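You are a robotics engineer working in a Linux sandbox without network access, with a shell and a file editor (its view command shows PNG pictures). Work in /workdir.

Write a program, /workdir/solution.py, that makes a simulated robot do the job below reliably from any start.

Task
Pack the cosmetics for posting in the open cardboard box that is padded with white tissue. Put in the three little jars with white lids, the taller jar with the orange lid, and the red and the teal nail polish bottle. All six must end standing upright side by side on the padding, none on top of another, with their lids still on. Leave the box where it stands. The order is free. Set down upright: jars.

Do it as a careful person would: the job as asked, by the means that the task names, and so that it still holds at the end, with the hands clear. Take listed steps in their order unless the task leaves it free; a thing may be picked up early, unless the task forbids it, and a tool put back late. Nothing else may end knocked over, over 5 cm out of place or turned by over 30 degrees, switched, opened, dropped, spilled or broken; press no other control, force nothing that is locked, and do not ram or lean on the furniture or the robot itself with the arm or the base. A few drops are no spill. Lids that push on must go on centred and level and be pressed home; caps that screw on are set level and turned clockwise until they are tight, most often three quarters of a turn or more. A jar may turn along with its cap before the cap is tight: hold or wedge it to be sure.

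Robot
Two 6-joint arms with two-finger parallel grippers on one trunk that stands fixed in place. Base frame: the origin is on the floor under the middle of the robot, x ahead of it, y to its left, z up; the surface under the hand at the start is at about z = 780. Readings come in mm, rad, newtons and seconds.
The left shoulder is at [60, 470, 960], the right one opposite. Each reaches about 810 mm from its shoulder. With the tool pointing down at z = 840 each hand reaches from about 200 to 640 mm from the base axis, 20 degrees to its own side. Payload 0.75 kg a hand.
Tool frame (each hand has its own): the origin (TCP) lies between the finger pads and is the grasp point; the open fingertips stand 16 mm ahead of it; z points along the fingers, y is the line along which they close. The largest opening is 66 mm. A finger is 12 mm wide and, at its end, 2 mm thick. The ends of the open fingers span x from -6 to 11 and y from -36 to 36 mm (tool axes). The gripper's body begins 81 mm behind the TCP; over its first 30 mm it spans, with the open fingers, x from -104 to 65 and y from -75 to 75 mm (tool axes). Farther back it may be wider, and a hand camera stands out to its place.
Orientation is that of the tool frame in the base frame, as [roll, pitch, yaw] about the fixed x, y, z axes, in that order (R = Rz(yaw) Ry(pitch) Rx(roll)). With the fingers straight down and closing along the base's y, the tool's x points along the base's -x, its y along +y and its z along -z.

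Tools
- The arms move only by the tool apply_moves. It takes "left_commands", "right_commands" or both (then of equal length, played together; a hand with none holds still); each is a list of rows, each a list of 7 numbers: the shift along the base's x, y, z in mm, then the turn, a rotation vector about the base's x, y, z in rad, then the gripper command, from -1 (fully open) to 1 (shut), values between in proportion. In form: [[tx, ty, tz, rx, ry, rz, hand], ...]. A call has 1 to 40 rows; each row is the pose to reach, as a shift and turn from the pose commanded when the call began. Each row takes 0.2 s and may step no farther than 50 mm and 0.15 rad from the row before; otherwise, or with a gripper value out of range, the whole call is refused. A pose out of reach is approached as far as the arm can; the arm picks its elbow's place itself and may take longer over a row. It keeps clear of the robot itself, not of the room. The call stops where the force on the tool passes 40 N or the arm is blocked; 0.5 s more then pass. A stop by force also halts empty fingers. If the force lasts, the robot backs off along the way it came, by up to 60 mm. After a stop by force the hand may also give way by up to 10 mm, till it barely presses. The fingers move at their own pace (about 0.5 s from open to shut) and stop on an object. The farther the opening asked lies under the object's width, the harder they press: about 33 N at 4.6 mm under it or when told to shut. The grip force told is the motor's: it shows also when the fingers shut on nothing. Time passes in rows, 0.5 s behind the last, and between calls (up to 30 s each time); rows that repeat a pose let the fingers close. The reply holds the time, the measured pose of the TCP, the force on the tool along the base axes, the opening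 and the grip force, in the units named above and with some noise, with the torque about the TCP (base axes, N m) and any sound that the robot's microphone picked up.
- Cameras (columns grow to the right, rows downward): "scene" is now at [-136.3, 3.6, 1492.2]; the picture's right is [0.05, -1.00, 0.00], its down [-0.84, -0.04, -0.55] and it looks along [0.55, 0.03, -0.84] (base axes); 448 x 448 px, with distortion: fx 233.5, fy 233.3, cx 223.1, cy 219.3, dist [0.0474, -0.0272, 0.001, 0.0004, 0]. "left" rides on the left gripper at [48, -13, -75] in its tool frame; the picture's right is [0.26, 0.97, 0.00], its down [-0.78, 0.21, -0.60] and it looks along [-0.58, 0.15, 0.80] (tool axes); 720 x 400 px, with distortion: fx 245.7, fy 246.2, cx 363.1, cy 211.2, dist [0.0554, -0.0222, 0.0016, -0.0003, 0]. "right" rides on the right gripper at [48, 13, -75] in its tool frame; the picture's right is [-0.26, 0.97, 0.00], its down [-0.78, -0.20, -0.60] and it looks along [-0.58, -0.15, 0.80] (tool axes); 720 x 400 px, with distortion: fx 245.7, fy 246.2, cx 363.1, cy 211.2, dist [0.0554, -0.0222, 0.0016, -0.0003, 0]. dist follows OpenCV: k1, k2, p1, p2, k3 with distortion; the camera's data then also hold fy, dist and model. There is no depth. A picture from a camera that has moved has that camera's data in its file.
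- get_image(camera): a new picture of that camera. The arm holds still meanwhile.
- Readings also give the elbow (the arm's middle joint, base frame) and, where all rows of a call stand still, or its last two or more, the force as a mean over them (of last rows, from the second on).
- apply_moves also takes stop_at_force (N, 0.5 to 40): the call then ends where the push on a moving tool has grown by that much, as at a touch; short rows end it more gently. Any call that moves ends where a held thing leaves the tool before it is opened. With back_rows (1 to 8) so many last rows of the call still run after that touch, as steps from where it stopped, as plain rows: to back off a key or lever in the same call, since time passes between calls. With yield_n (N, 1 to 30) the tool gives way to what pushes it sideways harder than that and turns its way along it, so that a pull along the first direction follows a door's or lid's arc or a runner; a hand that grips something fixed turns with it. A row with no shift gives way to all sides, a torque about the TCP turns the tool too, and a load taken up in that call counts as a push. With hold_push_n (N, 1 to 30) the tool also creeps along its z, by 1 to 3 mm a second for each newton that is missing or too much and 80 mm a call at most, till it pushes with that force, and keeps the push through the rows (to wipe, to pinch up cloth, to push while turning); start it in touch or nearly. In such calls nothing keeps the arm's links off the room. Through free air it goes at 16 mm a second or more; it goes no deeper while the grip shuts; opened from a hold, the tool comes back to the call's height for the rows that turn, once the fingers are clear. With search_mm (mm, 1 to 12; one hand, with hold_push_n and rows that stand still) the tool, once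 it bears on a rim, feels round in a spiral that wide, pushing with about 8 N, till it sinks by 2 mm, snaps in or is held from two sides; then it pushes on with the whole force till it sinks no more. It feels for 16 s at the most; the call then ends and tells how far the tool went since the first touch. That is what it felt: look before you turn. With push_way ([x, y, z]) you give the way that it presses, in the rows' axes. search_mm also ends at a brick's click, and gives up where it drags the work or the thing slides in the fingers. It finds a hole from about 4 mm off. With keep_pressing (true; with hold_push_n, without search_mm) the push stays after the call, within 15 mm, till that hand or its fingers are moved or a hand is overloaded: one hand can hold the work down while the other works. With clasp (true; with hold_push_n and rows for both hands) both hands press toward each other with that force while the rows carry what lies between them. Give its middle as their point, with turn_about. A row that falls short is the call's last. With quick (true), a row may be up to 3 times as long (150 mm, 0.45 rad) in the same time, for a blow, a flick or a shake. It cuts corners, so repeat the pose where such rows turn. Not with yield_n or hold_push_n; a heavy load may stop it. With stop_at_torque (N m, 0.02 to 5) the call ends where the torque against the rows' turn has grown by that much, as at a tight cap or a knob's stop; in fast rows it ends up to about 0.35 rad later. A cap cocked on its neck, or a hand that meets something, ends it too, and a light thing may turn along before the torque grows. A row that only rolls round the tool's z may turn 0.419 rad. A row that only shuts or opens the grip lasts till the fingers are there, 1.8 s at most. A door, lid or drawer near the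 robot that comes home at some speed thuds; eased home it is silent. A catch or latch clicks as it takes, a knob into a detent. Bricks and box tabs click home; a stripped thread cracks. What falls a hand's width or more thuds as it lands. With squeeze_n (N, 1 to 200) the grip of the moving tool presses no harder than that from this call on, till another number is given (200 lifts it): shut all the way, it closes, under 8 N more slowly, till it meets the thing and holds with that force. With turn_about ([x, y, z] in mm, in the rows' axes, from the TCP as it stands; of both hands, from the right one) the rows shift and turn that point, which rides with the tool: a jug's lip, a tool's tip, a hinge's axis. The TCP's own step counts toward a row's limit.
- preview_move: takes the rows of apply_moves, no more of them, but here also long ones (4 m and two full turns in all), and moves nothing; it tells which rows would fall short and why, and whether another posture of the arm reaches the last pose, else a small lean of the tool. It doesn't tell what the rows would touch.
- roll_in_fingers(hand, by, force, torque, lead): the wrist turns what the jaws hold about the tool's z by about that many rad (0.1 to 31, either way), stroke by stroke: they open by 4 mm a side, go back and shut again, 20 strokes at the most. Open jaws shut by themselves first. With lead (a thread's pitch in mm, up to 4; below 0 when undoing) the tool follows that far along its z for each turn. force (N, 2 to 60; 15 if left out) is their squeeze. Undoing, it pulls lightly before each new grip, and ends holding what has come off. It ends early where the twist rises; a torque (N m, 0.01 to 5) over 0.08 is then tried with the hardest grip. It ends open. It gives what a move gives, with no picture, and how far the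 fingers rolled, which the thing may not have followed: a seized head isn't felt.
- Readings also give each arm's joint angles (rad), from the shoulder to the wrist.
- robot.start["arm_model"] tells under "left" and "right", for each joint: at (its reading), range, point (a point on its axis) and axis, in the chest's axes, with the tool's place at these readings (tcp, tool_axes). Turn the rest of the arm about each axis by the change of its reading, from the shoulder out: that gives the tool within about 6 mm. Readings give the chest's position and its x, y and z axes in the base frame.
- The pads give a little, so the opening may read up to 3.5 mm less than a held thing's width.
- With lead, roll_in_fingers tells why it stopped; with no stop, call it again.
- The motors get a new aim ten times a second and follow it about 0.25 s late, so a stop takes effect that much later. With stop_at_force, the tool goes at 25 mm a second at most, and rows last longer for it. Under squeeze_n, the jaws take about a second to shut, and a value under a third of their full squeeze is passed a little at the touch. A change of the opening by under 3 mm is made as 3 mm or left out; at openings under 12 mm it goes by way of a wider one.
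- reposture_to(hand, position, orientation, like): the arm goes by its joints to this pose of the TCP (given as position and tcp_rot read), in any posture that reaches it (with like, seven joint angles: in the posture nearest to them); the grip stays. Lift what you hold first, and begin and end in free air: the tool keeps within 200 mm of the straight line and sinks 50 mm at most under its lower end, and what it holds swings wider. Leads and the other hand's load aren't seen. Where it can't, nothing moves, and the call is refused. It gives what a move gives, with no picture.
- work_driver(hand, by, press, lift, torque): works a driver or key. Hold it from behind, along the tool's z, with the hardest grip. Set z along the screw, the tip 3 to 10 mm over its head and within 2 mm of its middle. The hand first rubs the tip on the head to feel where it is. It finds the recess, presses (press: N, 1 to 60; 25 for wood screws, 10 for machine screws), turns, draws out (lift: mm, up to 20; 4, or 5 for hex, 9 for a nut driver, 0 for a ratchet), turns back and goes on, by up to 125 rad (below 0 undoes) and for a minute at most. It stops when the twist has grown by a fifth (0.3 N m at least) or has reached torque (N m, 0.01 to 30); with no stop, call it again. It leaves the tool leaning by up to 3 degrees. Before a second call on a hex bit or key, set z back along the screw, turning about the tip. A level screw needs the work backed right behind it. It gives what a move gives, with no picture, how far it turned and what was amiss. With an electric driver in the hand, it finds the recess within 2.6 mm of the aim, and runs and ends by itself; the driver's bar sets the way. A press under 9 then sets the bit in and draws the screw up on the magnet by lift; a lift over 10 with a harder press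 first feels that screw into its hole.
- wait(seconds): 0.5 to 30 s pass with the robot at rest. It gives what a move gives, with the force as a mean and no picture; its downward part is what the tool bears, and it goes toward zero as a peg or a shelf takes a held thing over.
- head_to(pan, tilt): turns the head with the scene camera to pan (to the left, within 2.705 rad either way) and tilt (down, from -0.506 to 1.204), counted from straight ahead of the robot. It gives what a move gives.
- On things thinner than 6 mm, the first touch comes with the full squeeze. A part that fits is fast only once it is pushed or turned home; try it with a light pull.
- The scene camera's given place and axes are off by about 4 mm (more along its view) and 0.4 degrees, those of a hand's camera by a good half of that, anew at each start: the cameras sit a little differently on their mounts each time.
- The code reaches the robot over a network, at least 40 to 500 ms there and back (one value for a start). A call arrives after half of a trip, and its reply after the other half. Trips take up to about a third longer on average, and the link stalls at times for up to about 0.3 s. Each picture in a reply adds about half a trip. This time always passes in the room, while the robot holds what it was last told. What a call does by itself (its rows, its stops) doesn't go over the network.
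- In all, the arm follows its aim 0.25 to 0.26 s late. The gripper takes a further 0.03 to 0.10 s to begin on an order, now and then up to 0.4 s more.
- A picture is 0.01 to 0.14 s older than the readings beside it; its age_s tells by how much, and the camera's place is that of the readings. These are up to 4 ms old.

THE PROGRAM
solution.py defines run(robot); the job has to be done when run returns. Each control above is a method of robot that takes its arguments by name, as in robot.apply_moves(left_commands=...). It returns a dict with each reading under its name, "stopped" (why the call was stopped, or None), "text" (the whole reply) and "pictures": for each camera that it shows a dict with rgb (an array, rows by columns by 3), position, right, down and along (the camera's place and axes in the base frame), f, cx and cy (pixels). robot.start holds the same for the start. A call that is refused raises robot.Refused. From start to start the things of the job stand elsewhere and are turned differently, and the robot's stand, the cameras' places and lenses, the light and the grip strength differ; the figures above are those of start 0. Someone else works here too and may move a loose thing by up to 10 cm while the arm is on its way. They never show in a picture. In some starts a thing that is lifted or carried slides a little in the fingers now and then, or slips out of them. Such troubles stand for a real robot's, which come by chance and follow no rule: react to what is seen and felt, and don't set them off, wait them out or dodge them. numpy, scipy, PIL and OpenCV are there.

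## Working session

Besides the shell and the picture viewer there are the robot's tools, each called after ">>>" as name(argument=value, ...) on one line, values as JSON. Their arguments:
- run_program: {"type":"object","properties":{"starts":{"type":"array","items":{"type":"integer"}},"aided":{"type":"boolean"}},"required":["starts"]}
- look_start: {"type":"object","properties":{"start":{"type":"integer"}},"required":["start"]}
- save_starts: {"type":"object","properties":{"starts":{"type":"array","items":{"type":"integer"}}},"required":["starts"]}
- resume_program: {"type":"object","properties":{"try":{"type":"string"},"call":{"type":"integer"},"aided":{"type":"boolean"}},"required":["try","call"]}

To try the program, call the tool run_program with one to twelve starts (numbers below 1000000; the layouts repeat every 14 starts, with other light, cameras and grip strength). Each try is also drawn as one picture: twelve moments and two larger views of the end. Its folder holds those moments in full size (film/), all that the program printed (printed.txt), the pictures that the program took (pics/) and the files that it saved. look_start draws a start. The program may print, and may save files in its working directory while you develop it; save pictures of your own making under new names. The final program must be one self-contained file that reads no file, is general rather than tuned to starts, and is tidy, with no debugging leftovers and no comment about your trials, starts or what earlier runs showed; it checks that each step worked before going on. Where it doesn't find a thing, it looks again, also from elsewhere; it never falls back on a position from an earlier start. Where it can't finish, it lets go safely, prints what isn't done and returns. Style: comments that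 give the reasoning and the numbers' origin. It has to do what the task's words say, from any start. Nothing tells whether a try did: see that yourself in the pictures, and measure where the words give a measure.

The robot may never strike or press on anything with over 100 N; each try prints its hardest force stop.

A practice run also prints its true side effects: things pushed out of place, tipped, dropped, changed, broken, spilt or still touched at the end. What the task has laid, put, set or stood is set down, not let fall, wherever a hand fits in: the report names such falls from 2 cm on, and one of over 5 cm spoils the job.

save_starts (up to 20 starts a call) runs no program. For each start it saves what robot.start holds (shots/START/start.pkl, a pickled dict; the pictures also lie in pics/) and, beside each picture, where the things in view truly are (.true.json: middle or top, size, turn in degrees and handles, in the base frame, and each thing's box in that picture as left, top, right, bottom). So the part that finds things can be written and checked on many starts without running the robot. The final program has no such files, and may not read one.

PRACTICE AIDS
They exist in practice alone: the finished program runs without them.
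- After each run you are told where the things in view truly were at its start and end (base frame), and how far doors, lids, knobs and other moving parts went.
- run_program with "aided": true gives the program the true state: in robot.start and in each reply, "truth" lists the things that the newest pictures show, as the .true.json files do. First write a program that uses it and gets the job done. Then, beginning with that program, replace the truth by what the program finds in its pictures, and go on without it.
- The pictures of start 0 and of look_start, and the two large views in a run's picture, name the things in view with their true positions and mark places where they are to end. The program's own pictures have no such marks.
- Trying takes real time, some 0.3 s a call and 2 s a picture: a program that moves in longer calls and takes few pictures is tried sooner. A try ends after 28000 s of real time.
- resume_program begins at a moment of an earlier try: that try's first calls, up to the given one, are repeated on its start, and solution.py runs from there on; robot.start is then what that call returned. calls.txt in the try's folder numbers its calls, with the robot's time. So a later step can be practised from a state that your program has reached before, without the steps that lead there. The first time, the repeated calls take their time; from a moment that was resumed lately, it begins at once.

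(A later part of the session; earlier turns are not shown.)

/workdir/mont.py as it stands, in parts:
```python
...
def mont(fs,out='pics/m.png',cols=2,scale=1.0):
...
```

>>> run_program(starts=[200,201,202,203,204,205,206,207,208,209,210,211], aided=false)

```text
start 200: the program ran to its end; ended at 389 s after 225 calls; force stops 0; side effects: none; picture: runs/028_start200/film.png
truly, at the start (base frame, mm): eye cream jar middle [350.0, 240.0, 798.0], turned -90.0 degrees; tissue box top [275.0, 82.0, 783.0], turned -91.0 degrees; lip balm jar middle [300.0, 310.0, 791.0], turned -90.0 degrees; red nail polish bottle middle [350.0, -120.0, 809.0], turned -90.0 degrees; teal nail polish bottle middle [260.0, -120.0, 809.0], turned -90.0 degrees; night cream jar middle [300.0, -200.0, 822.0], turned -90.0 degrees; teal nail polish cap middle [260.0, -120.0, 836.0], turned -90.0 degrees; eye cream cap middle [350.0, 240.0, 813.0], turned -90.0 degrees; red nail polish cap middle [350.0, -120.0, 836.0], turned -90.0 degrees; brow wax cap middle [260.0, 240.0, 803.0], turned -90.0 degrees; lip balm cap middle [300.0, 310.0, 799.0], turned -90.0 degrees; night cream cap middle [300.0, -200.0, 862.0], turned -90.0 degrees; tissue box middle [275.0, 82.0, 816.0], turned -91.0 degrees; hair roller middle [487.0, 295.0, 805.0], turned -90.0 degrees; hair roller middle [538.0, 235.0, 805.0], turned -90.0 degrees; hair roller middle [495.0, 395.0, 805.0], turned -90.0 degrees
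truly, at the end (base frame, mm): tissue box top [278.0, 83.0, 783.0], turned -93.0 degrees; red nail polish bottle middle [261.0, 60.0, 812.0], turned -145.0 degrees; teal nail polish bottle middle [308.0, 43.0, 812.0], turned -126.0 degrees; night cream jar middle [270.0, 7.0, 825.0], turned -80.0 degrees; hair roller middle [495.0, 395.0, 805.0], turned -90.0 degrees; hair roller middle [487.0, 295.0, 805.0], turned -90.0 degrees; eye cream cap middle [286.0, 152.0, 816.0], turned -74.0 degrees; brush soap middle [488.0, -300.0, 790.0], turned -90.0 degrees; hair roller middle [550.0, 345.0, 805.0], turned -90.0 degrees; straightener jaw middle [566.0, 485.0, 828.0], turned to 10.0 degrees (shut 10.0, open 0.0); hair roller middle [538.0, 235.0, 805.0], turned -90.0 degrees; lip balm cap middle [256.0, 103.0, 802.0], turned -68.0 degrees; rinsing bowl middle [585.0, -415.0, 825.0], turned -90.0 degrees; brow wax cap middle [303.0, 90.0, 806.0], turned -4.0 degrees; red nail polish cap middle [261.0, 60.0, 839.0], turned -145.0 degrees; tissue box middle [278.0, 83.0, 816.0], turned -93.0 degrees
truly, parts that move: towel drawer slides from 0 (shut) to 328 (open) mm: 0 at the start, 0 to 0 on the way, 0 at the end; straightener jaw turns from 10 (shut) to 0 (open) degrees: 10 at the start, 10 to 10 on the way, 10 at the end

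start 201: the program ran to its end; ended at 326 s after 219 calls; force stops 0; side effects: none; picture: runs/028_start201/film.png
truly, at the start (base frame, mm): eye cream jar middle [350.0, 190.0, 798.0], turned -90.0 degrees; tissue box top [298.0, 19.0, 783.0], turned -117.0 degrees; brow wax jar middle [260.0, 190.0, 793.0], turned -90.0 degrees; lip balm jar middle [300.0, 260.0, 791.0], turned -90.0 degrees; red nail polish bottle middle [350.0, -170.0, 809.0], turned -90.0 degrees; teal nail polish bottle middle [260.0, -170.0, 809.0], turned -90.0 degrees; night cream jar middle [300.0, -250.0, 822.0], turned -90.0 degrees; eye cream cap middle [350.0, 190.0, 813.0], turned -90.0 degrees; brow wax cap middle [260.0, 190.0, 803.0], turned -90.0 degrees; red nail polish cap middle [350.0, -170.0, 836.0], turned -90.0 degrees; night cream cap middle [300.0, -250.0, 862.0], turned -90.0 degrees; teal nail polish cap middle [260.0, -170.0, 836.0], turned -90.0 degrees; tissue box middle [298.0, 19.0, 816.0], turned -117.0 degrees; lip balm cap middle [300.0, 260.0, 799.0], turned -90.0 degrees; hair roller middle [487.0, 245.0, 805.0], turned -90.0 degrees; sponge middle [525.0, 90.0, 796.0]
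truly, at the end (base frame, mm): tissue box top [298.0, 19.0, 783.0], turned -117.0 degrees; red nail polish bottle middle [309.0, -17.0, 812.0], turned 12.0 degrees; teal nail polish bottle middle [354.0, 76.0, 812.0], turned -36.0 degrees; night cream jar middle [267.0, -48.0, 825.0], turned -72.0 degrees; hair roller middle [495.0, 345.0, 805.0], turned -90.0 degrees; brush soap middle [488.0, -350.0, 790.0], turned -90.0 degrees; hair roller middle [487.0, 245.0, 805.0], turned -90.0 degrees; straightener jaw middle [566.0, 435.0, 828.0], turned to 10.0 degrees (shut 10.0, open 0.0); hair roller middle [550.0, 295.0, 805.0], turned -90.0 degrees; teal nail polish cap middle [354.0, 76.0, 839.0], turned -36.0 degrees; rinsing bowl middle [585.0, -465.0, 825.0], turned -90.0 degrees; night cream cap middle [267.0, -48.0, 865.0], turned -72.0 degrees; hair roller middle [538.0, 185.0, 805.0], turned -90.0 degrees; gel pot middle [510.0, -165.0, 793.0], turned -90.0 degrees; heat mat middle [590.0, 435.0, 781.0], turned -90.0 degrees; hair straightener middle [593.0, 435.0, 799.0], turned -90.0 degrees
truly, parts that move: straightener jaw turns from 10 (shut) to 0 (open) degrees: 10 at the start, 10 to 10 on the way, 10 at the end; nail kit drawer slides from 0 (shut) to 328 (open) mm: 0 at the start, 0 to 0 on the way, 0 at the end

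start 202: the program ran to its end; ended at 382 s after 227 calls; force stops 0; side effects: none; picture: runs/028_start202/film.png
truly, at the start (base frame, mm): eye cream jar middle [400.0, 140.0, 798.0], turned -90.0 degrees; tissue box top [371.0, -83.0, 783.0], turned -19.0 degrees; brow wax jar middle [310.0, 140.0, 793.0], turned -90.0 degrees; lip balm jar middle [350.0, 210.0, 791.0], turned -90.0 degrees; red nail polish bottle middle [400.0, -220.0, 809.0], turned -90.0 degrees; teal nail polish bottle middle [310.0, -220.0, 809.0], turned -90.0 degrees; night cream jar middle [350.0, -300.0, 822.0], turned -90.0 degrees; night cream cap middle [350.0, -300.0, 862.0], turned -90.0 degrees; red nail polish cap middle [400.0, -220.0, 836.0], turned -90.0 degrees; eye cream cap middle [400.0, 140.0, 813.0], turned -90.0 degrees; teal nail polish cap middle [310.0, -220.0, 836.0], turned -90.0 degrees; brow wax cap middle [310.0, 140.0, 803.0], turned -90.0 degrees; lip balm cap middle [350.0, 210.0, 799.0], turned -90.0 degrees; tissue box middle [371.0, -83.0, 816.0], turned -19.0 degrees; gel pot middle [560.0, -215.0, 793.0], turned -90.0 degrees; hair roller middle [537.0, 195.0, 805.0], turned -90.0 degrees
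truly, at the end (base frame, mm): tissue box top [371.0, -79.0, 783.0], turned -21.0 degrees; red nail polish bottle middle [406.0, -65.0, 812.0], turned -60.0 degrees; teal nail polish bottle middle [384.0, -103.0, 812.0], turned -101.0 degrees; night cream jar middle [441.0, -101.0, 825.0], turned 19.0 degrees; teal nail polish cap middle [384.0, -103.0, 839.0], turned -101.0 degrees; night cream cap middle [441.0, -101.0, 865.0], turned 19.0 degrees; brush soap middle [538.0, -400.0, 790.0], turned -90.0 degrees; hair roller middle [545.0, 295.0, 805.0], turned -90.0 degrees; red nail polish cap middle [406.0, -65.0, 839.0], turned -60.0 degrees; straightener jaw middle [616.0, 385.0, 828.0], turned to 10.0 degrees (shut 10.0, open 0.0); tissue box middle [371.0, -79.0, 816.0], turned -21.0 degrees; hair roller middle [537.0, 195.0, 805.0], turned -90.0 degrees; eye cream cap middle [300.0, -49.0, 816.0], turned -66.0 degrees; brow wax cap middle [352.0, -56.0, 806.0], turned -159.0 degrees; gel pot middle [560.0, -215.0, 793.0], turned -90.0 degrees; hair roller middle [600.0, 245.0, 805.0], turned -90.0 degrees
truly, parts that move: straightener jaw turns from 10 (shut) to 0 (open) degrees: 10 at the start, 10 to 10 on the way, 10 at the end; towel drawer slides from 0 (shut) to 328 (open) mm: 0 at the start, 0 to 0 on the way, 0 at the end; nail kit drawer slides from 0 (shut) to 328 (open) mm: 0 at the start, 0 to 0 on the way, 0 at the end

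start 203: the program ran to its end; ended at 397 s after 220 calls; force stops 0; side effects: none; picture: runs/028_start203/film.png
truly, at the start (base frame, mm): eye cream jar middle [350.0, 190.0, 798.0], turned -90.0 degrees; tissue box top [367.0, 30.0, 783.0], turned -86.0 degrees; brow wax jar middle [260.0, 190.0, 793.0], turned -90.0 degrees; lip balm jar middle [300.0, 260.0, 791.0], turned -90.0 degrees; red nail polish bottle middle [350.0, -170.0, 809.0], turned -90.0 degrees; teal nail polish bottle middle [260.0, -170.0, 809.0], turned -90.0 degrees; night cream jar middle [300.0, -250.0, 822.0], turned -90.0 degrees; teal nail polish cap middle [260.0, -170.0, 836.0], turned -90.0 degrees; red nail polish cap middle [350.0, -170.0, 836.0], turned -90.0 degrees; night cream cap middle [300.0, -250.0, 862.0], turned -90.0 degrees; brow wax cap middle [260.0, 190.0, 803.0], turned -90.0 degrees; eye cream cap middle [350.0, 190.0, 813.0], turned -90.0 degrees; tissue box middle [367.0, 30.0, 816.0], turned -86.0 degrees; lip balm cap middle [300.0, 260.0, 799.0], turned -90.0 degrees; nail tip stand middle [510.0, -85.0, 797.0], turned -90.0 degrees; hair roller middle [487.0, 245.0, 805.0], turned -90.0 degrees
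truly, at the end (base frame, mm): tissue box top [370.0, 31.0, 783.0], turned -87.0 degrees; red nail polish bottle middle [350.0, 1.0, 812.0], turned -132.0 degrees; teal nail polish bottle middle [398.0, 8.0, 812.0], turned -97.0 degrees; night cream jar middle [380.0, -41.0, 825.0], turned -42.0 degrees; hair roller middle [495.0, 345.0, 805.0], turned -90.0 degrees; brush soap middle [488.0, -350.0, 790.0], turned -90.0 degrees; hair roller middle [487.0, 245.0, 805.0], turned -90.0 degrees; straightener jaw middle [566.0, 435.0, 828.0], turned to 10.0 degrees (shut 10.0, open 0.0); hair roller middle [550.0, 295.0, 805.0], turned -90.0 degrees; eye cream cap middle [371.0, 102.0, 816.0], turned -92.0 degrees; rinsing bowl middle [585.0, -465.0, 825.0], turned -90.0 degrees; night cream cap middle [380.0, -41.0, 865.0], turned -42.0 degrees; hair roller middle [538.0, 185.0, 805.0], turned -90.0 degrees; heat mat middle [590.0, 435.0, 781.0], turned -90.0 degrees; gel pot middle [510.0, -165.0, 793.0], turned -90.0 degrees; hair straightener middle [593.0, 435.0, 799.0], turned -90.0 degrees
truly, parts that move: straightener jaw turns from 10 (shut) to 0 (open) degrees: 10 at the start, 10 to 10 on the way, 10 at the end

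start 204: the program ran to its end; ended at 340 s after 221 calls; force stops 0; side effects: none; picture: runs/028_start204/film.png
truly, at the start (base frame, mm): eye cream jar middle [400.0, 140.0, 798.0], turned -90.0 degrees; tissue box top [338.0, -26.0, 783.0], turned 95.0 degrees; lip balm jar middle [350.0, 210.0, 791.0], turned -90.0 degrees; red nail polish bottle middle [400.0, -220.0, 809.0], turned -90.0 degrees; teal nail polish bottle middle [310.0, -220.0, 809.0], turned -90.0 degrees; night cream jar middle [350.0, -300.0, 822.0], turned -90.0 degrees; teal nail polish cap middle [310.0, -220.0, 836.0], turned -90.0 degrees; red nail polish cap middle [400.0, -220.0, 836.0], turned -90.0 degrees; night cream cap middle [350.0, -300.0, 862.0], turned -90.0 degrees; eye cream cap middle [400.0, 140.0, 813.0], turned -90.0 degrees; brow wax cap middle [310.0, 140.0, 803.0], turned -90.0 degrees; tissue box middle [338.0, -26.0, 816.0], turned 95.0 degrees; lip balm cap middle [350.0, 210.0, 799.0], turned -90.0 degrees; hair roller middle [537.0, 195.0, 805.0], turned -90.0 degrees; nail tip stand middle [560.0, -135.0, 797.0], turned -90.0 degrees; gel pot middle [560.0, -215.0, 793.0], turned -90.0 degrees
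truly, at the end (base frame, mm): tissue box top [338.0, -26.0, 783.0], turned 95.0 degrees; red nail polish bottle middle [318.0, 55.0, 812.0], turned 33.0 degrees; teal nail polish bottle middle [372.0, -95.0, 812.0], turned -173.0 degrees; night cream jar middle [324.0, -84.0, 825.0], turned -116.0 degrees; night cream cap middle [324.0, -84.0, 865.0], turned -116.0 degrees; brush soap middle [538.0, -400.0, 790.0], turned -90.0 degrees; teal nail polish cap middle [372.0, -95.0, 839.0], turned -173.0 degrees; hair roller middle [545.0, 295.0, 805.0], turned -90.0 degrees; red nail polish cap middle [318.0, 55.0, 839.0], turned 33.0 degrees; straightener jaw middle [616.0, 385.0, 828.0], turned to 10.0 degrees (shut 10.0, open 0.0); hair roller middle [537.0, 195.0, 805.0], turned -90.0 degrees; gel pot middle [560.0, -215.0, 793.0], turned -90.0 degrees; hair roller middle [600.0, 245.0, 805.0], turned -90.0 degrees; eye cream cap middle [360.0, -39.0, 816.0], turned 0.0 degrees; towel drawer middle [436.0, 402.0, 663.0], slid to 0.0 (shut 0.0, open 328.0); rinsing bowl middle [635.0, -515.0, 825.0], turned -90.0 degrees
truly, parts that move: straightener jaw turns from 10 (shut) to 0 (open) degrees: 10 at the start, 10 to 10 on the way, 10 at the end; nail kit drawer slides from 0 (shut) to 328 (open) mm: 0 at the start, 0 to 0 on the way, 0 at the end; towel drawer slides from 0 (shut) to 328 (open) mm: 0 at the start, 0 to 0 on the way, 0 at the end

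start 205: the program ran to its end; ended at 321 s after 225 calls; force stops 0; side effects: none; picture: runs/028_start205/film.png
truly, at the start (base frame, mm): eye cream jar middle [400.0, 140.0, 798.0], turned -90.0 degrees; tissue box top [348.0, -31.0, 783.0], turned 106.0 degrees; brow wax jar middle [310.0, 140.0, 793.0], turned -90.0 degrees; lip balm jar middle [350.0, 210.0, 791.0], turned -90.0 degrees; red nail polish bottle middle [400.0, -220.0, 809.0], turned -90.0 degrees; teal nail polish bottle middle [310.0, -220.0, 809.0], turned -90.0 degrees; night cream jar middle [350.0, -300.0, 822.0], turned -90.0 degrees; brow wax cap middle [310.0, 140.0, 803.0], turned -90.0 degrees; eye cream cap middle [400.0, 140.0, 813.0], turned -90.0 degrees; lip balm cap middle [350.0, 210.0, 799.0], turned -90.0 degrees; teal nail polish cap middle [310.0, -220.0, 836.0], turned -90.0 degrees; tissue box middle [348.0, -31.0, 816.0], turned 106.0 degrees; night cream cap middle [350.0, -300.0, 862.0], turned -90.0 degrees; red nail polish cap middle [400.0, -220.0, 836.0], turned -90.0 degrees; hair roller middle [537.0, 195.0, 805.0], turned -90.0 degrees; hair roller middle [588.0, 135.0, 805.0], turned -90.0 degrees
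truly, at the end (base frame, mm): tissue box top [348.0, -31.0, 783.0], turned 106.0 degrees; red nail polish bottle middle [330.0, -58.0, 812.0], turned -110.0 degrees; teal nail polish bottle middle [376.0, -47.0, 812.0], turned -160.0 degrees; night cream jar middle [365.0, -99.0, 825.0], turned -16.0 degrees; night cream cap middle [365.0, -99.0, 865.0], turned -16.0 degrees; hair roller middle [545.0, 295.0, 805.0], turned -90.0 degrees; brush soap middle [538.0, -400.0, 790.0], turned -90.0 degrees; straightener jaw middle [616.0, 385.0, 828.0], turned to 10.0 degrees (shut 10.0, open 0.0); red nail polish cap middle [330.0, -58.0, 839.0], turned -110.0 degrees; hair roller middle [537.0, 195.0, 805.0], turned -90.0 degrees; teal nail polish cap middle [376.0, -47.0, 839.0], turned -160.0 degrees; hair roller middle [600.0, 245.0, 805.0], turned -90.0 degrees; gel pot middle [560.0, -215.0, 793.0], turned -90.0 degrees; eye cream cap middle [327.0, 41.0, 816.0], turned -66.0 degrees; towel drawer middle [436.0, 402.0, 663.0], slid to 0.0 (shut 0.0, open 328.0); heat mat middle [640.0, 385.0, 781.0], turned -90.0 degrees
truly, parts that move: straightener jaw turns from 10 (shut) to 0 (open) degrees: 10 at the start, 10 to 10 on the way, 10 at the end; towel drawer slides from 0 (shut) to 328 (open) mm: 0 at the start, 0 to 0 on the way, 0 at the end; nail kit drawer slides from 0 (shut) to 328 (open) mm: 0 at the start, 0 to 0 on the way, 0 at the end

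start 206: the program ran to its end; ended at 335 s after 224 calls; force stops 0; side effects: none; picture: runs/028_start206/film.png
truly, at the start (base frame, mm): eye cream jar middle [350.0, 190.0, 798.0], turned -90.0 degrees; tissue box top [380.0, 15.0, 783.0], turned -96.0 degrees; lip balm jar middle [300.0, 260.0, 791.0], turned -90.0 degrees; red nail polish bottle middle [350.0, -170.0, 809.0], turned -90.0 degrees; teal nail polish bottle middle [260.0, -170.0, 809.0], turned -90.0 degrees; night cream jar middle [300.0, -250.0, 822.0], turned -90.0 degrees; eye cream cap middle [350.0, 190.0, 813.0], turned -90.0 degrees; red nail polish cap middle [350.0, -170.0, 836.0], turned -90.0 degrees; night cream cap middle [300.0, -250.0, 862.0], turned -90.0 degrees; teal nail polish cap middle [260.0, -170.0, 836.0], turned -90.0 degrees; lip balm cap middle [300.0, 260.0, 799.0], turned -90.0 degrees; brow wax cap middle [260.0, 190.0, 803.0], turned -90.0 degrees; hair roller middle [487.0, 245.0, 805.0], turned -90.0 degrees; hair roller middle [538.0, 185.0, 805.0], turned -90.0 degrees; tissue box middle [380.0, 15.0, 816.0], turned -96.0 degrees; sponge middle [525.0, 90.0, 796.0]
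truly, at the end (base frame, mm): tissue box top [380.0, 15.0, 783.0], turned -96.0 degrees; red nail polish bottle middle [358.0, -63.0, 812.0], turned -57.0 degrees; teal nail polish bottle middle [400.0, -45.0, 812.0], turned -4.0 degrees; night cream jar middle [402.0, 90.0, 825.0], turned -139.0 degrees; hair roller middle [495.0, 345.0, 805.0], turned -90.0 degrees; brush soap middle [488.0, -350.0, 790.0], turned -90.0 degrees; hair roller middle [487.0, 245.0, 805.0], turned -90.0 degrees; straightener jaw middle [566.0, 435.0, 828.0], turned to 10.0 degrees (shut 10.0, open 0.0); night cream cap middle [402.0, 90.0, 865.0], turned -139.0 degrees; hair roller middle [550.0, 295.0, 805.0], turned -90.0 degrees; rinsing bowl middle [585.0, -465.0, 825.0], turned -90.0 degrees; red nail polish cap middle [358.0, -63.0, 839.0], turned -57.0 degrees; gel pot middle [510.0, -165.0, 793.0], turned -90.0 degrees; hair roller middle [538.0, 185.0, 805.0], turned -90.0 degrees; teal nail polish cap middle [400.0, -45.0, 839.0], turned -4.0 degrees; heat mat middle [590.0, 435.0, 781.0], turned -90.0 degrees
truly, parts that move: straightener jaw turns from 10 (shut) to 0 (open) degrees: 10 at the start, 10 to 10 on the way, 10 at the end

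start 207: the program ran to its end; ended at 344 s after 219 calls; force stops 0; side effects: none; picture: runs/028_start207/film.png
truly, at the start (base frame, mm): eye cream jar middle [350.0, 190.0, 798.0], turned -90.0 degrees; tissue box top [301.0, -5.0, 783.0], turned -113.0 degrees; brow wax jar middle [260.0, 190.0, 793.0], turned -90.0 degrees; lip balm jar middle [300.0, 260.0, 791.0], turned -90.0 degrees; red nail polish bottle middle [350.0, -170.0, 809.0], turned -90.0 degrees; teal nail polish bottle middle [260.0, -170.0, 809.0], turned -90.0 degrees; night cream jar middle [300.0, -250.0, 822.0], turned -90.0 degrees; red nail polish cap middle [350.0, -170.0, 836.0], turned -90.0 degrees; night cream cap middle [300.0, -250.0, 862.0], turned -90.0 degrees; teal nail polish cap middle [260.0, -170.0, 836.0], turned -90.0 degrees; gel pot middle [510.0, -165.0, 793.0], turned -90.0 degrees; nail tip stand middle [510.0, -85.0, 797.0], turned -90.0 degrees; tissue box middle [301.0, -5.0, 816.0], turned -113.0 degrees; brush soap middle [488.0, -350.0, 790.0], turned -90.0 degrees; eye cream cap middle [350.0, 190.0, 813.0], turned -90.0 degrees; nail tip stand middle [510.0, -5.0, 797.0], turned -90.0 degrees
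truly, at the end (base frame, mm): tissue box top [301.0, -5.0, 783.0], turned -113.0 degrees; red nail polish bottle middle [347.0, 59.0, 812.0], turned -9.0 degrees; teal nail polish bottle middle [311.0, -49.0, 812.0], turned 166.0 degrees; night cream jar middle [266.0, -72.0, 825.0], turned -66.0 degrees; hair roller middle [495.0, 345.0, 805.0], turned -90.0 degrees; brush soap middle [488.0, -350.0, 790.0], turned -90.0 degrees; hair roller middle [487.0, 245.0, 805.0], turned -90.0 degrees; straightener jaw middle [566.0, 435.0, 828.0], turned to 10.0 degrees (shut 10.0, open 0.0); night cream cap middle [266.0, -72.0, 865.0], turned -66.0 degrees; hair roller middle [550.0, 295.0, 805.0], turned -90.0 degrees; rinsing bowl middle [585.0, -465.0, 825.0], turned -90.0 degrees; red nail polish cap middle [347.0, 59.0, 839.0], turned -9.0 degrees; teal nail polish cap middle [311.0, -49.0, 839.0], turned 166.0 degrees; gel pot middle [510.0, -165.0, 793.0], turned -90.0 degrees; hair roller middle [538.0, 185.0, 805.0], turned -90.0 degrees; heat mat middle [590.0, 435.0, 781.0], turned -90.0 degrees
truly, parts that move: towel drawer slides from 0 (shut) to 328 (open) mm: 0 at the start, 0 to 0 on the way, 0 at the end; straightener jaw turns from 10 (shut) to 0 (open) degrees: 10 at the start, 10 to 10 on the way, 10 at the end; nail kit drawer slides from 0 (shut) to 328 (open) mm: 0 at the start, 0 to 0 on the way, 0 at the end

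start 208: the program ran to its end; ended at 326 s after 216 calls; force stops 0; side effects: none; picture: runs/028_start208/film.png
truly, at the start (base frame, mm): eye cream jar middle [350.0, 190.0, 798.0], turned -90.0 degrees; tissue box top [308.0, 10.0, 783.0], turned 89.0 degrees; brow wax jar middle [260.0, 190.0, 793.0], turned -90.0 degrees; lip balm jar middle [300.0, 260.0, 791.0], turned -90.0 degrees; red nail polish bottle middle [350.0, -170.0, 809.0], turned -90.0 degrees; teal nail polish bottle middle [260.0, -170.0, 809.0], turned -90.0 degrees; night cream jar middle [300.0, -250.0, 822.0], turned -90.0 degrees; eye cream cap middle [350.0, 190.0, 813.0], turned -90.0 degrees; teal nail polish cap middle [260.0, -170.0, 836.0], turned -90.0 degrees; lip balm cap middle [300.0, 260.0, 799.0], turned -90.0 degrees; brow wax cap middle [260.0, 190.0, 803.0], turned -90.0 degrees; red nail polish cap middle [350.0, -170.0, 836.0], turned -90.0 degrees; night cream cap middle [300.0, -250.0, 862.0], turned -90.0 degrees; hair roller middle [487.0, 245.0, 805.0], turned -90.0 degrees; tissue box middle [308.0, 10.0, 816.0], turned 89.0 degrees; hair roller middle [538.0, 185.0, 805.0], turned -90.0 degrees
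truly, at the end (base frame, mm): tissue box top [308.0, 10.0, 783.0], turned 89.0 degrees; red nail polish bottle middle [332.0, -63.0, 812.0], turned 23.0 degrees; teal nail polish bottle middle [293.0, 93.0, 812.0], turned -17.0 degrees; night cream jar middle [287.0, -49.0, 825.0], turned -130.0 degrees; hair roller middle [495.0, 345.0, 805.0], turned -90.0 degrees; brush soap middle [488.0, -350.0, 790.0], turned -90.0 degrees; hair roller middle [487.0, 245.0, 805.0], turned -90.0 degrees; teal nail polish cap middle [293.0, 93.0, 839.0], turned -17.0 degrees; straightener jaw middle [566.0, 435.0, 828.0], turned to 10.0 degrees (shut 10.0, open 0.0); hair roller middle [550.0, 295.0, 805.0], turned -90.0 degrees; rinsing bowl middle [585.0, -465.0, 825.0], turned -90.0 degrees; night cream cap middle [287.0, -49.0, 865.0], turned -130.0 degrees; red nail polish cap middle [332.0, -63.0, 839.0], turned 23.0 degrees; hair roller middle [538.0, 185.0, 805.0], turned -90.0 degrees; gel pot middle [510.0, -165.0, 793.0], turned -90.0 degrees; heat mat middle [590.0, 435.0, 781.0], turned -90.0 degrees
truly, parts that move: straightener jaw turns from 10 (shut) to 0 (open) degrees: 10 at the start, 10 to 10 on the way, 10 at the end

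start 209: the program ran to its end; ended at 382 s after 220 calls; force stops 0; side effects: none; picture: runs/028_start209/film.png
truly, at the start (base frame, mm): eye cream jar middle [350.0, 240.0, 798.0], turned -90.0 degrees; tissue box top [346.0, 48.0, 783.0], turned -125.0 degrees; brow wax jar middle [260.0, 240.0, 793.0], turned -90.0 degrees; lip balm jar middle [300.0, 310.0, 791.0], turned -90.0 degrees; red nail polish bottle middle [350.0, -120.0, 809.0], turned -90.0 degrees; teal nail polish bottle middle [260.0, -120.0, 809.0], turned -90.0 degrees; night cream jar middle [300.0, -200.0, 822.0], turned -90.0 degrees; teal nail polish cap middle [260.0, -120.0, 836.0], turned -90.0 degrees; red nail polish cap middle [350.0, -120.0, 836.0], turned -90.0 degrees; night cream cap middle [300.0, -200.0, 862.0], turned -90.0 degrees; eye cream cap middle [350.0, 240.0, 813.0], turned -90.0 degrees; brow wax cap middle [260.0, 240.0, 803.0], turned -90.0 degrees; tissue box middle [346.0, 48.0, 816.0], turned -125.0 degrees; lip balm cap middle [300.0, 310.0, 799.0], turned -90.0 degrees; hair roller middle [487.0, 295.0, 805.0], turned -90.0 degrees; sponge middle [525.0, 140.0, 796.0]
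truly, at the end (base frame, mm): tissue box top [346.0, 48.0, 783.0], turned -125.0 degrees; red nail polish bottle middle [340.0, -9.0, 812.0], turned -50.0 degrees; teal nail polish bottle middle [291.0, -11.0, 812.0], turned -130.0 degrees; night cream jar middle [320.0, 41.0, 825.0], turned -21.0 degrees; hair roller middle [495.0, 395.0, 805.0], turned -90.0 degrees; hair roller middle [487.0, 295.0, 805.0], turned -90.0 degrees; brush soap middle [488.0, -300.0, 790.0], turned -90.0 degrees; hair roller middle [550.0, 345.0, 805.0], turned -90.0 degrees; straightener jaw middle [566.0, 485.0, 828.0], turned to 10.0 degrees (shut 10.0, open 0.0); eye cream cap middle [390.0, 108.0, 816.0], turned -164.0 degrees; hair roller middle [538.0, 235.0, 805.0], turned -90.0 degrees; night cream cap middle [320.0, 41.0, 865.0], turned -21.0 degrees; rinsing bowl middle [585.0, -415.0, 825.0], turned -90.0 degrees; lip balm cap middle [346.0, 84.0, 802.0], turned -38.0 degrees; heat mat middle [590.0, 485.0, 781.0], turned -90.0 degrees; towel drawer middle [386.0, 502.0, 663.0], slid to 0.0 (shut 0.0, open 328.0)
truly, parts that move: towel drawer slides from 0 (shut) to 328 (open) mm: 0 at the start, 0 to 0 on the way, 0 at the end; straightener jaw turns from 10 (shut) to 0 (open) degrees: 10 at the start, 10 to 10 on the way, 10 at the end

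start 210: the program ran to its end; ended at 729 s after 446 calls; force stops 0; side effects: none; picture: runs/028_start210/film.png
truly, at the start (base frame, mm): eye cream jar middle [400.0, 240.0, 798.0], turned -90.0 degrees; tissue box top [396.0, 67.0, 783.0], turned -106.0 degrees; lip balm jar middle [350.0, 310.0, 791.0], turned -90.0 degrees; red nail polish bottle middle [400.0, -120.0, 809.0], turned -90.0 degrees; teal nail polish bottle middle [310.0, -120.0, 809.0], turned -90.0 degrees; night cream jar middle [350.0, -200.0, 822.0], turned -90.0 degrees; teal nail polish cap middle [310.0, -120.0, 836.0], turned -90.0 degrees; red nail polish cap middle [400.0, -120.0, 836.0], turned -90.0 degrees; night cream cap middle [350.0, -200.0, 862.0], turned -90.0 degrees; tissue box middle [396.0, 67.0, 816.0], turned -106.0 degrees; eye cream cap middle [400.0, 240.0, 813.0], turned -90.0 degrees; brow wax cap middle [310.0, 240.0, 803.0], turned -90.0 degrees; lip balm cap middle [350.0, 310.0, 799.0], turned -90.0 degrees; gel pot middle [560.0, -115.0, 793.0], turned -90.0 degrees; nail tip stand middle [560.0, -35.0, 797.0], turned -90.0 degrees; nail tip stand middle [560.0, 45.0, 797.0], turned -90.0 degrees
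truly, at the end (base frame, mm): tissue box top [397.0, 69.0, 783.0], turned -106.0 degrees; red nail polish bottle middle [354.0, 5.0, 812.0], turned 13.0 degrees; teal nail polish bottle middle [411.0, 73.0, 812.0], turned 52.0 degrees; night cream jar middle [404.0, 8.0, 825.0], turned -133.0 degrees; hair roller middle [545.0, 395.0, 805.0], turned -90.0 degrees; hair roller middle [537.0, 295.0, 805.0], turned -90.0 degrees; brush soap middle [538.0, -300.0, 790.0], turned -90.0 degrees; eye cream cap middle [390.0, 114.0, 816.0], turned -15.0 degrees; hair roller middle [600.0, 345.0, 805.0], turned -90.0 degrees; teal nail polish cap middle [411.0, 73.0, 839.0], turned 52.0 degrees; brow wax cap middle [440.0, 109.0, 806.0], turned -106.0 degrees; straightener jaw middle [616.0, 485.0, 828.0], turned to 10.0 degrees (shut 10.0, open 0.0); hair roller middle [588.0, 235.0, 805.0], turned -90.0 degrees; rinsing bowl middle [635.0, -415.0, 825.0], turned -90.0 degrees; tissue box middle [397.0, 69.0, 816.0], turned -106.0 degrees; lip balm cap middle [371.0, 52.0, 802.0], turned -82.0 degrees
truly, parts that move: straightener jaw turns from 10 (shut) to 0 (open) degrees: 10 at the start, 10 to 10 on the way, 10 at the end; towel drawer slides from 0 (shut) to 328 (open) mm: 0 at the start, 0 to 0 on the way, 0 at the end; nail kit drawer slides from 0 (shut) to 328 (open) mm: 0 at the start, 0 to 0 on the way, 0 at the end; claw clip jaw turns from 0 (shut) to 38 (open) degrees: -0 at the start, -0 to -0 on the way, -0 at the end; nail lamp key slides from 0 (shut) to 2 (open) mm: -0 at the start, -0 to -0 on the way, -0 at the end
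Looking again: the teal nail polish came loose or was caught as it was lifted
Looking again: the teal nail polish came loose or was caught as it was lifted
Looking again: the teal nail polish met something on its way down

start 211: the program ran to its end; ended at 317 s after 217 calls; force stops 0; side effects: none; picture: runs/028_start211/film.png
truly, at the start (base frame, mm): eye cream jar middle [350.0, 190.0, 798.0], turned -90.0 degrees; tissue box top [315.0, -2.0, 783.0], turned -169.0 degrees; brow wax jar middle [260.0, 190.0, 793.0], turned -90.0 degrees; lip balm jar middle [300.0, 260.0, 791.0], turned -90.0 degrees; red nail polish bottle middle [350.0, -170.0, 809.0], turned -90.0 degrees; teal nail polish bottle middle [260.0, -170.0, 809.0], turned -90.0 degrees; night cream jar middle [300.0, -250.0, 822.0], turned -90.0 degrees; eye cream cap middle [350.0, 190.0, 813.0], turned -90.0 degrees; night cream cap middle [300.0, -250.0, 862.0], turned -90.0 degrees; red nail polish cap middle [350.0, -170.0, 836.0], turned -90.0 degrees; teal nail polish cap middle [260.0, -170.0, 836.0], turned -90.0 degrees; brow wax cap middle [260.0, 190.0, 803.0], turned -90.0 degrees; tissue box middle [315.0, -2.0, 816.0], turned -169.0 degrees; lip balm cap middle [300.0, 260.0, 799.0], turned -90.0 degrees; hair roller middle [487.0, 245.0, 805.0], turned -90.0 degrees; sponge middle [525.0, 90.0, 796.0]
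truly, at the end (base frame, mm): tissue box top [315.0, -2.0, 783.0], turned -169.0 degrees; red nail polish bottle middle [389.0, 25.0, 812.0], turned -38.0 degrees; teal nail polish bottle middle [242.0, -33.0, 812.0], turned -164.0 degrees; night cream jar middle [306.0, -24.0, 825.0], turned -42.0 degrees; hair roller middle [495.0, 345.0, 805.0], turned -90.0 degrees; brush soap middle [488.0, -350.0, 790.0], turned -90.0 degrees; hair roller middle [487.0, 245.0, 805.0], turned -90.0 degrees; straightener jaw middle [566.0, 435.0, 828.0], turned to 10.0 degrees (shut 10.0, open 0.0); hair roller middle [550.0, 295.0, 805.0], turned -90.0 degrees; rinsing bowl middle [585.0, -465.0, 825.0], turned -90.0 degrees; hair roller middle [538.0, 185.0, 805.0], turned -90.0 degrees; heat mat middle [590.0, 435.0, 781.0], turned -90.0 degrees; gel pot middle [510.0, -165.0, 793.0], turned -90.0 degrees; night cream cap middle [306.0, -24.0, 865.0], turned -42.0 degrees; hair straightener middle [593.0, 435.0, 799.0], turned -90.0 degrees; teal nail polish cap middle [242.0, -33.0, 839.0], turned -164.0 degrees
truly, parts that move: straightener jaw turns from 10 (shut) to 0 (open) degrees: 10 at the start, 10 to 10 on the way, 10 at the end; nail kit drawer slides from 0 (shut) to 328 (open) mm: 0 at the start, 0 to 0 on the way, 0 at the end
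```

View /workdir/runs/028_start210/film.png

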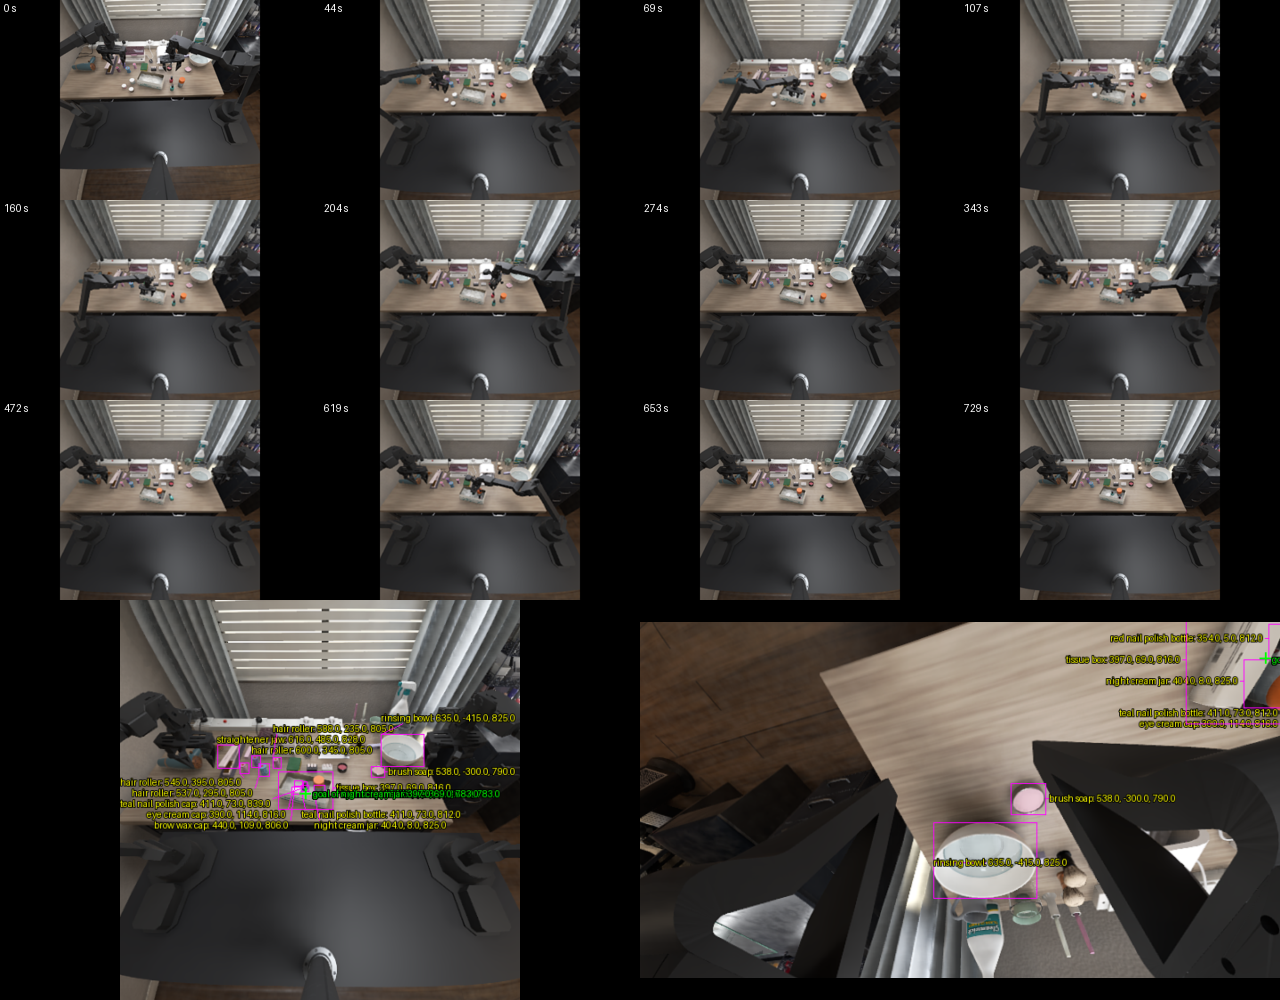

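```bash
cd /workdir && ls runs/028_start210 runs/028_start210/film; ls runs/028_start211/pics | tr '\n' ' '; echo; ls runs/028_start210/pics | grep png | tr '\n' ' '; cat runs/028_start210/printed.txt; cat mont.py
```

```text
runs/028_start210:
calls.txt
film
film.png
pics
printed.txt
solution.py

runs/028_start210/film:
00_0s.png
01_44s.png
02_69s.png
03_107s.png
04_160s.png
05_204s.png
06_274s.png
07_343s.png
08_472s.png
09_619s.png
10_653s.png
11_729s.png
000_left.json 000_left.png 000_right.json 000_right.png 000_scene.json 000_scene.png 005_scene.json 005_scene.png 007_left.json 007_left.png 010_left.json 010_left.png 013_left.json 013_left.png 015_left.json 015_left.png 018_left.json 018_left.png 022_left.json 022_left.png 034_left.json 034_left.png 036_left.json 036_left.png 059_left.json 059_left.png 069_left.json 069_left.png 072_left.json 072_left.png 094_left.json 094_left.png 104_left.json 104_left.png 107_left.json 107_left.png 128_left.json 128_left.png 132_right.json 132_right.png 134_right.json 134_right.png 137_right.json 137_right.png 139_right.json 139_right.png 142_right.json 142_right.png 145_right.json 145_right.png 155_right.json 155_right.png 157_right.json 157_right.png 177_right.json 177_right.png 180_right.json 180_right.png 190_right.json 190_right.png 193_right.json 193_right.png 214_right.json 214_right.png 217_right.json 217_right.png 227_right.json 227_right.png 229_right.json 229_right.png 248_right.json 248_right.png 
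000_left.png 000_right.png 000_scene.png 005_scene.png 007_left.png 010_left.png 013_left.png 015_left.png 018_left.png 022_left.png 033_left.png 035_left.png 058_left.png 070_left.png 073_left.png 095_left.png 105_left.png 108_left.png 130_left.png 134_right.png 137_right.png 139_right.png 142_right.png 144_right.png 148_right.png 159_right.png 161_right.png 182_right.png 186_right.png 200_scene.png 202_right.png 204_right.png 208_right.png 218_right.png 220_right.png 240_right.png 242_right.png 244_right.png 274_right.png 276_right.png 307_right.png 310_right.png 313_right.png 326_scene.png 328_right.png 330_right.png 359_right.png 362_right.png 395_right.png 398_right.png 401_right.png 410_right.png 412_right.png 427_right.png 448_scene.png 450_right.png 452_right.png 454_right.png 456_right.png 459_right.png 469_right.png 471_right.png 492_right.png Looking again: the teal nail polish came loose or was caught as it was lifted
Looking again: the teal nail polish came loose or was caught as it was lifted
Looking again: the teal nail polish met something on its way down
import cv2,numpy as np,sys
def mont(fs,out='pics/m.png',cols=2,scale=1.0):
    ims=[cv2.imread(f) if isinstance(f,str) else f for f in fs]
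    for i,f in enumerate(fs):
        if isinstance(f,str): cv2.putText(ims[i],f.split('/')[-1],(5,ims[i].shape[0]-8),0,0.5,(0,255,255),1)
    h=max(i.shape[0] for i in ims);w=max(i.shape[1] for i in ims)
    ims=[cv2.copyMakeBorder(i,0,h-i.shape[0],0,w-i.shape[1],0) for i in ims]
    while len(ims)%cols: ims.append(np.zeros_like(ims[0]))
    m=np.vstack([np.hstack(ims[i:i+cols]) for i in range(0,len(ims),cols)])
    if scale!=1: m=cv2.resize(m,None,fx=scale,fy=scale,interpolation=cv2.INTER_AREA if scale<1 else cv2.INTER_CUBIC)
    cv2.imwrite(out,m)
if __name__=='__main__':
    mont(sys.argv[3:],cols=int(sys.argv[1]),scale=float(sys.argv[2]))
```

```bash
cd /workdir && cat > last.py <<'E'
import sys,glob,cv2,numpy as np
from mont import mont
ims=[]
for d in sorted(glob.glob(f'runs/{sys.argv[1]}_start*')):
    fs=sorted(f for f in glob.glob(d+'/pics/*.png') if 'scene' not in f)
    im=cv2.imread(fs[-1])[:260,130:590].copy()
    im=(255*(im/max(np.percentile(im,99),1)).clip(0,1)).astype(np.uint8)
    end=cv2.imread(sorted(glob.glob(d+'/film/*.png'))[-1])
    e=cv2.resize(end[175:255,124:324],(460,184),interpolation=cv2.INTER_CUBIC)
    im=np.vstack([im,e])
    cv2.putText(im,d[-3:],(5,20),0,.7,(0,255,255),2);ims.append(im)
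mont(ims,cols=4)
E
python3 last.py 028; python3 -c "
import cv2;print(cv2.imread('/workdir/runs/028_start210/film/11_729s.png').shape)"
```

```text
(400, 640, 3)
```

View /workdir/pics/m.png

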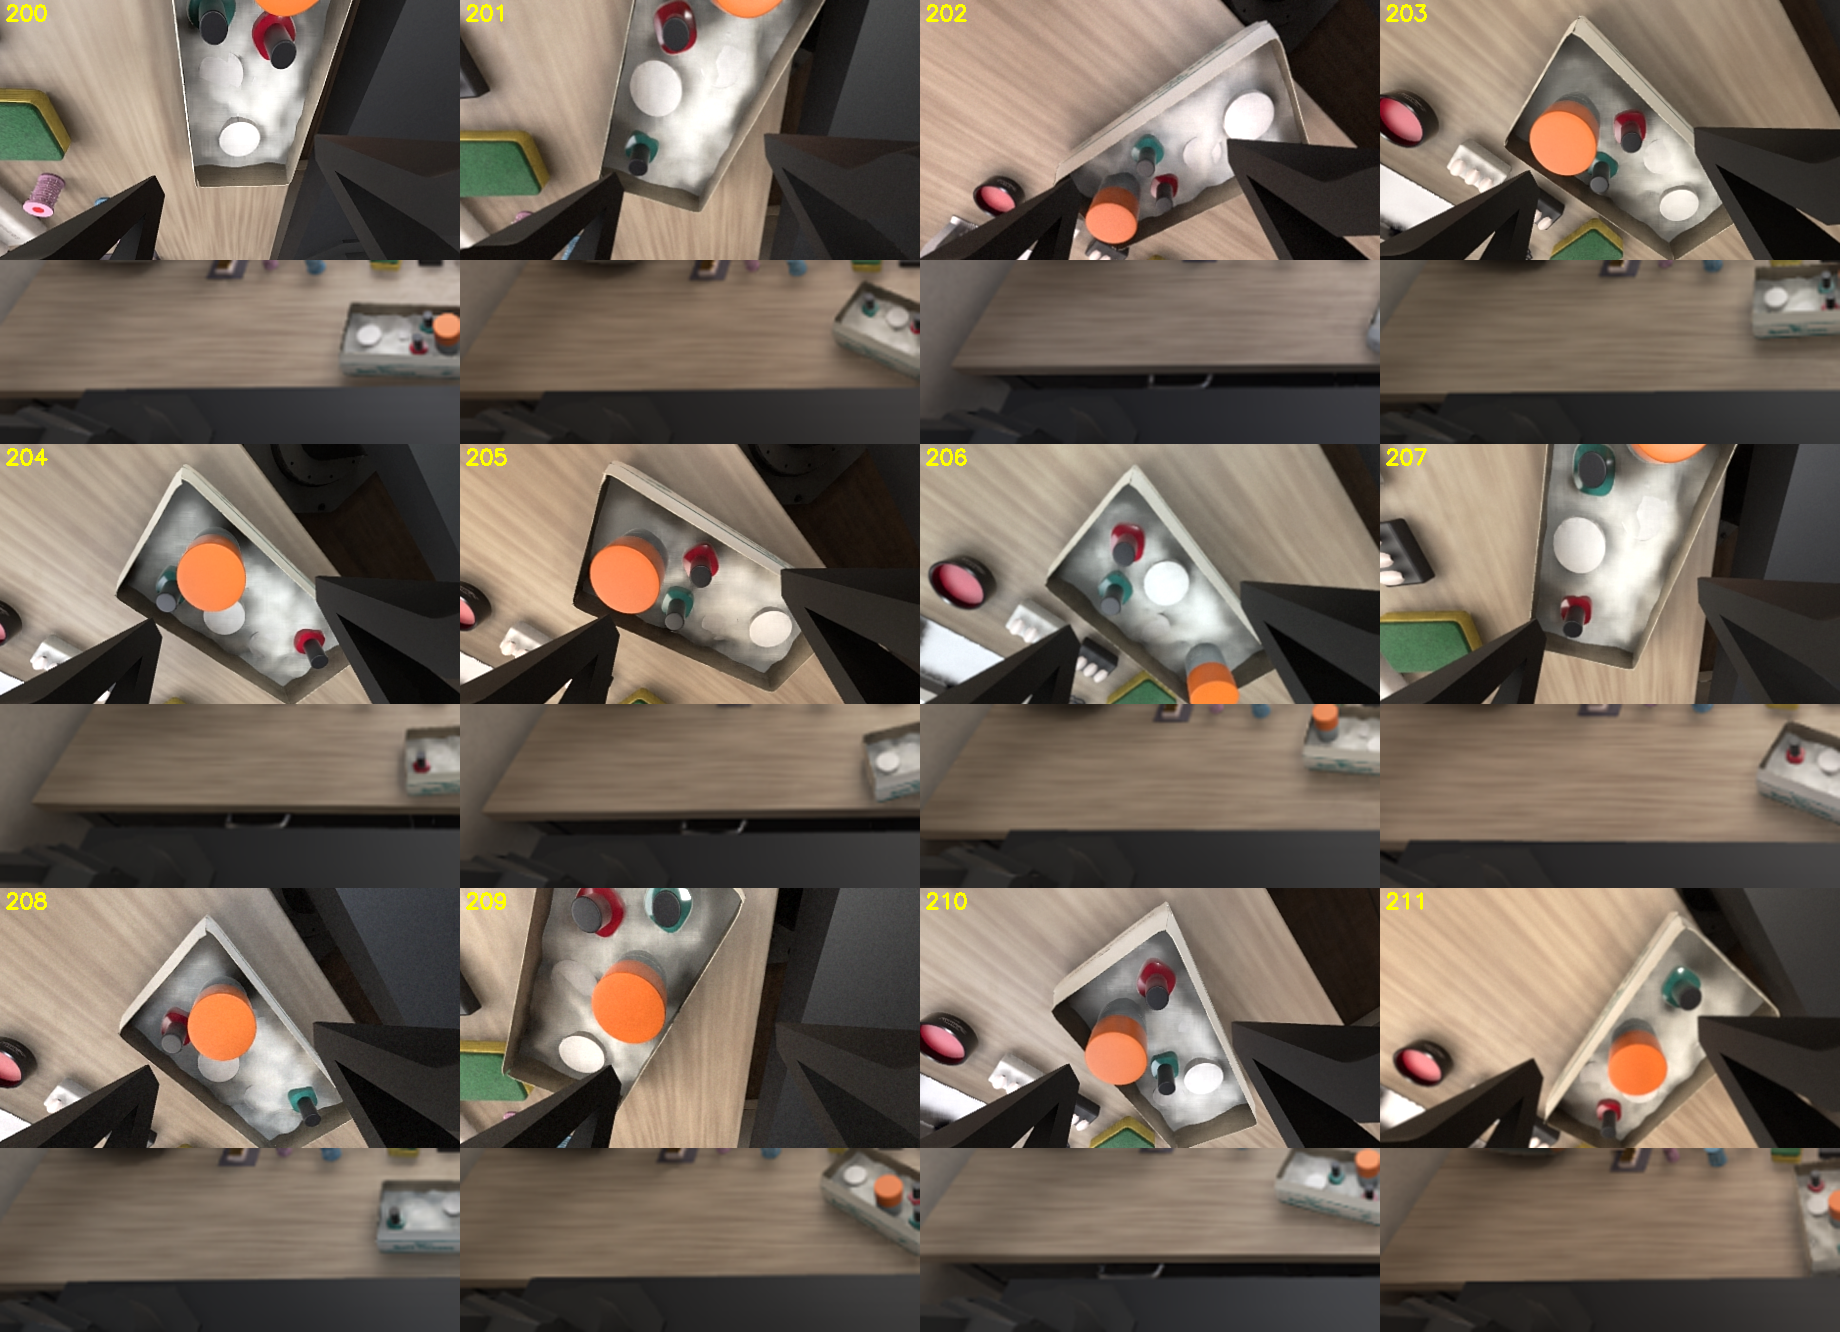

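```bash
cd /workdir && cp solution.py exp/final_028.py && cd runs/028_start210/pics && python3 - <<'E'
import sys,cv2
sys.path.insert(0,'/workdir')
from mont import mont
ims=[]
for n in (186,202,276,362,401,410,412,427,471):
    im=cv2.imread(f'{n:03d}_right.png')[:330,60:660].copy()
    cv2.putText(im,str(n),(5,20),0,.7,(0,255,255),2);ims.append(im)
mont(ims,out='/workdir/pics/m.png',cols=3)
E
cat /workdir/runs/028_start210/pics/427_right.json | head -c 600; echo; tail -3 /workdir/runs/028_start211/calls.txt
```

```text
{"position": [375.9, 0.0, 906.7], "right": [-0.7619, 0.629, 0.1541], "down": [0.4069, 0.2799, 0.8695], "along": [0.5038, 0.7253, -0.4692], "f": 245.7, "cx": 363.1, "cy": 211.2, "fy": 246.2, "dist": [0.0554, -0.0222, 0.0016, -0.0003, 0], "model": "radial", "age_s": 0.023}
215 311.6 s apply_moves
216 311.7 s get_image
217 316.7 s apply_moves
```

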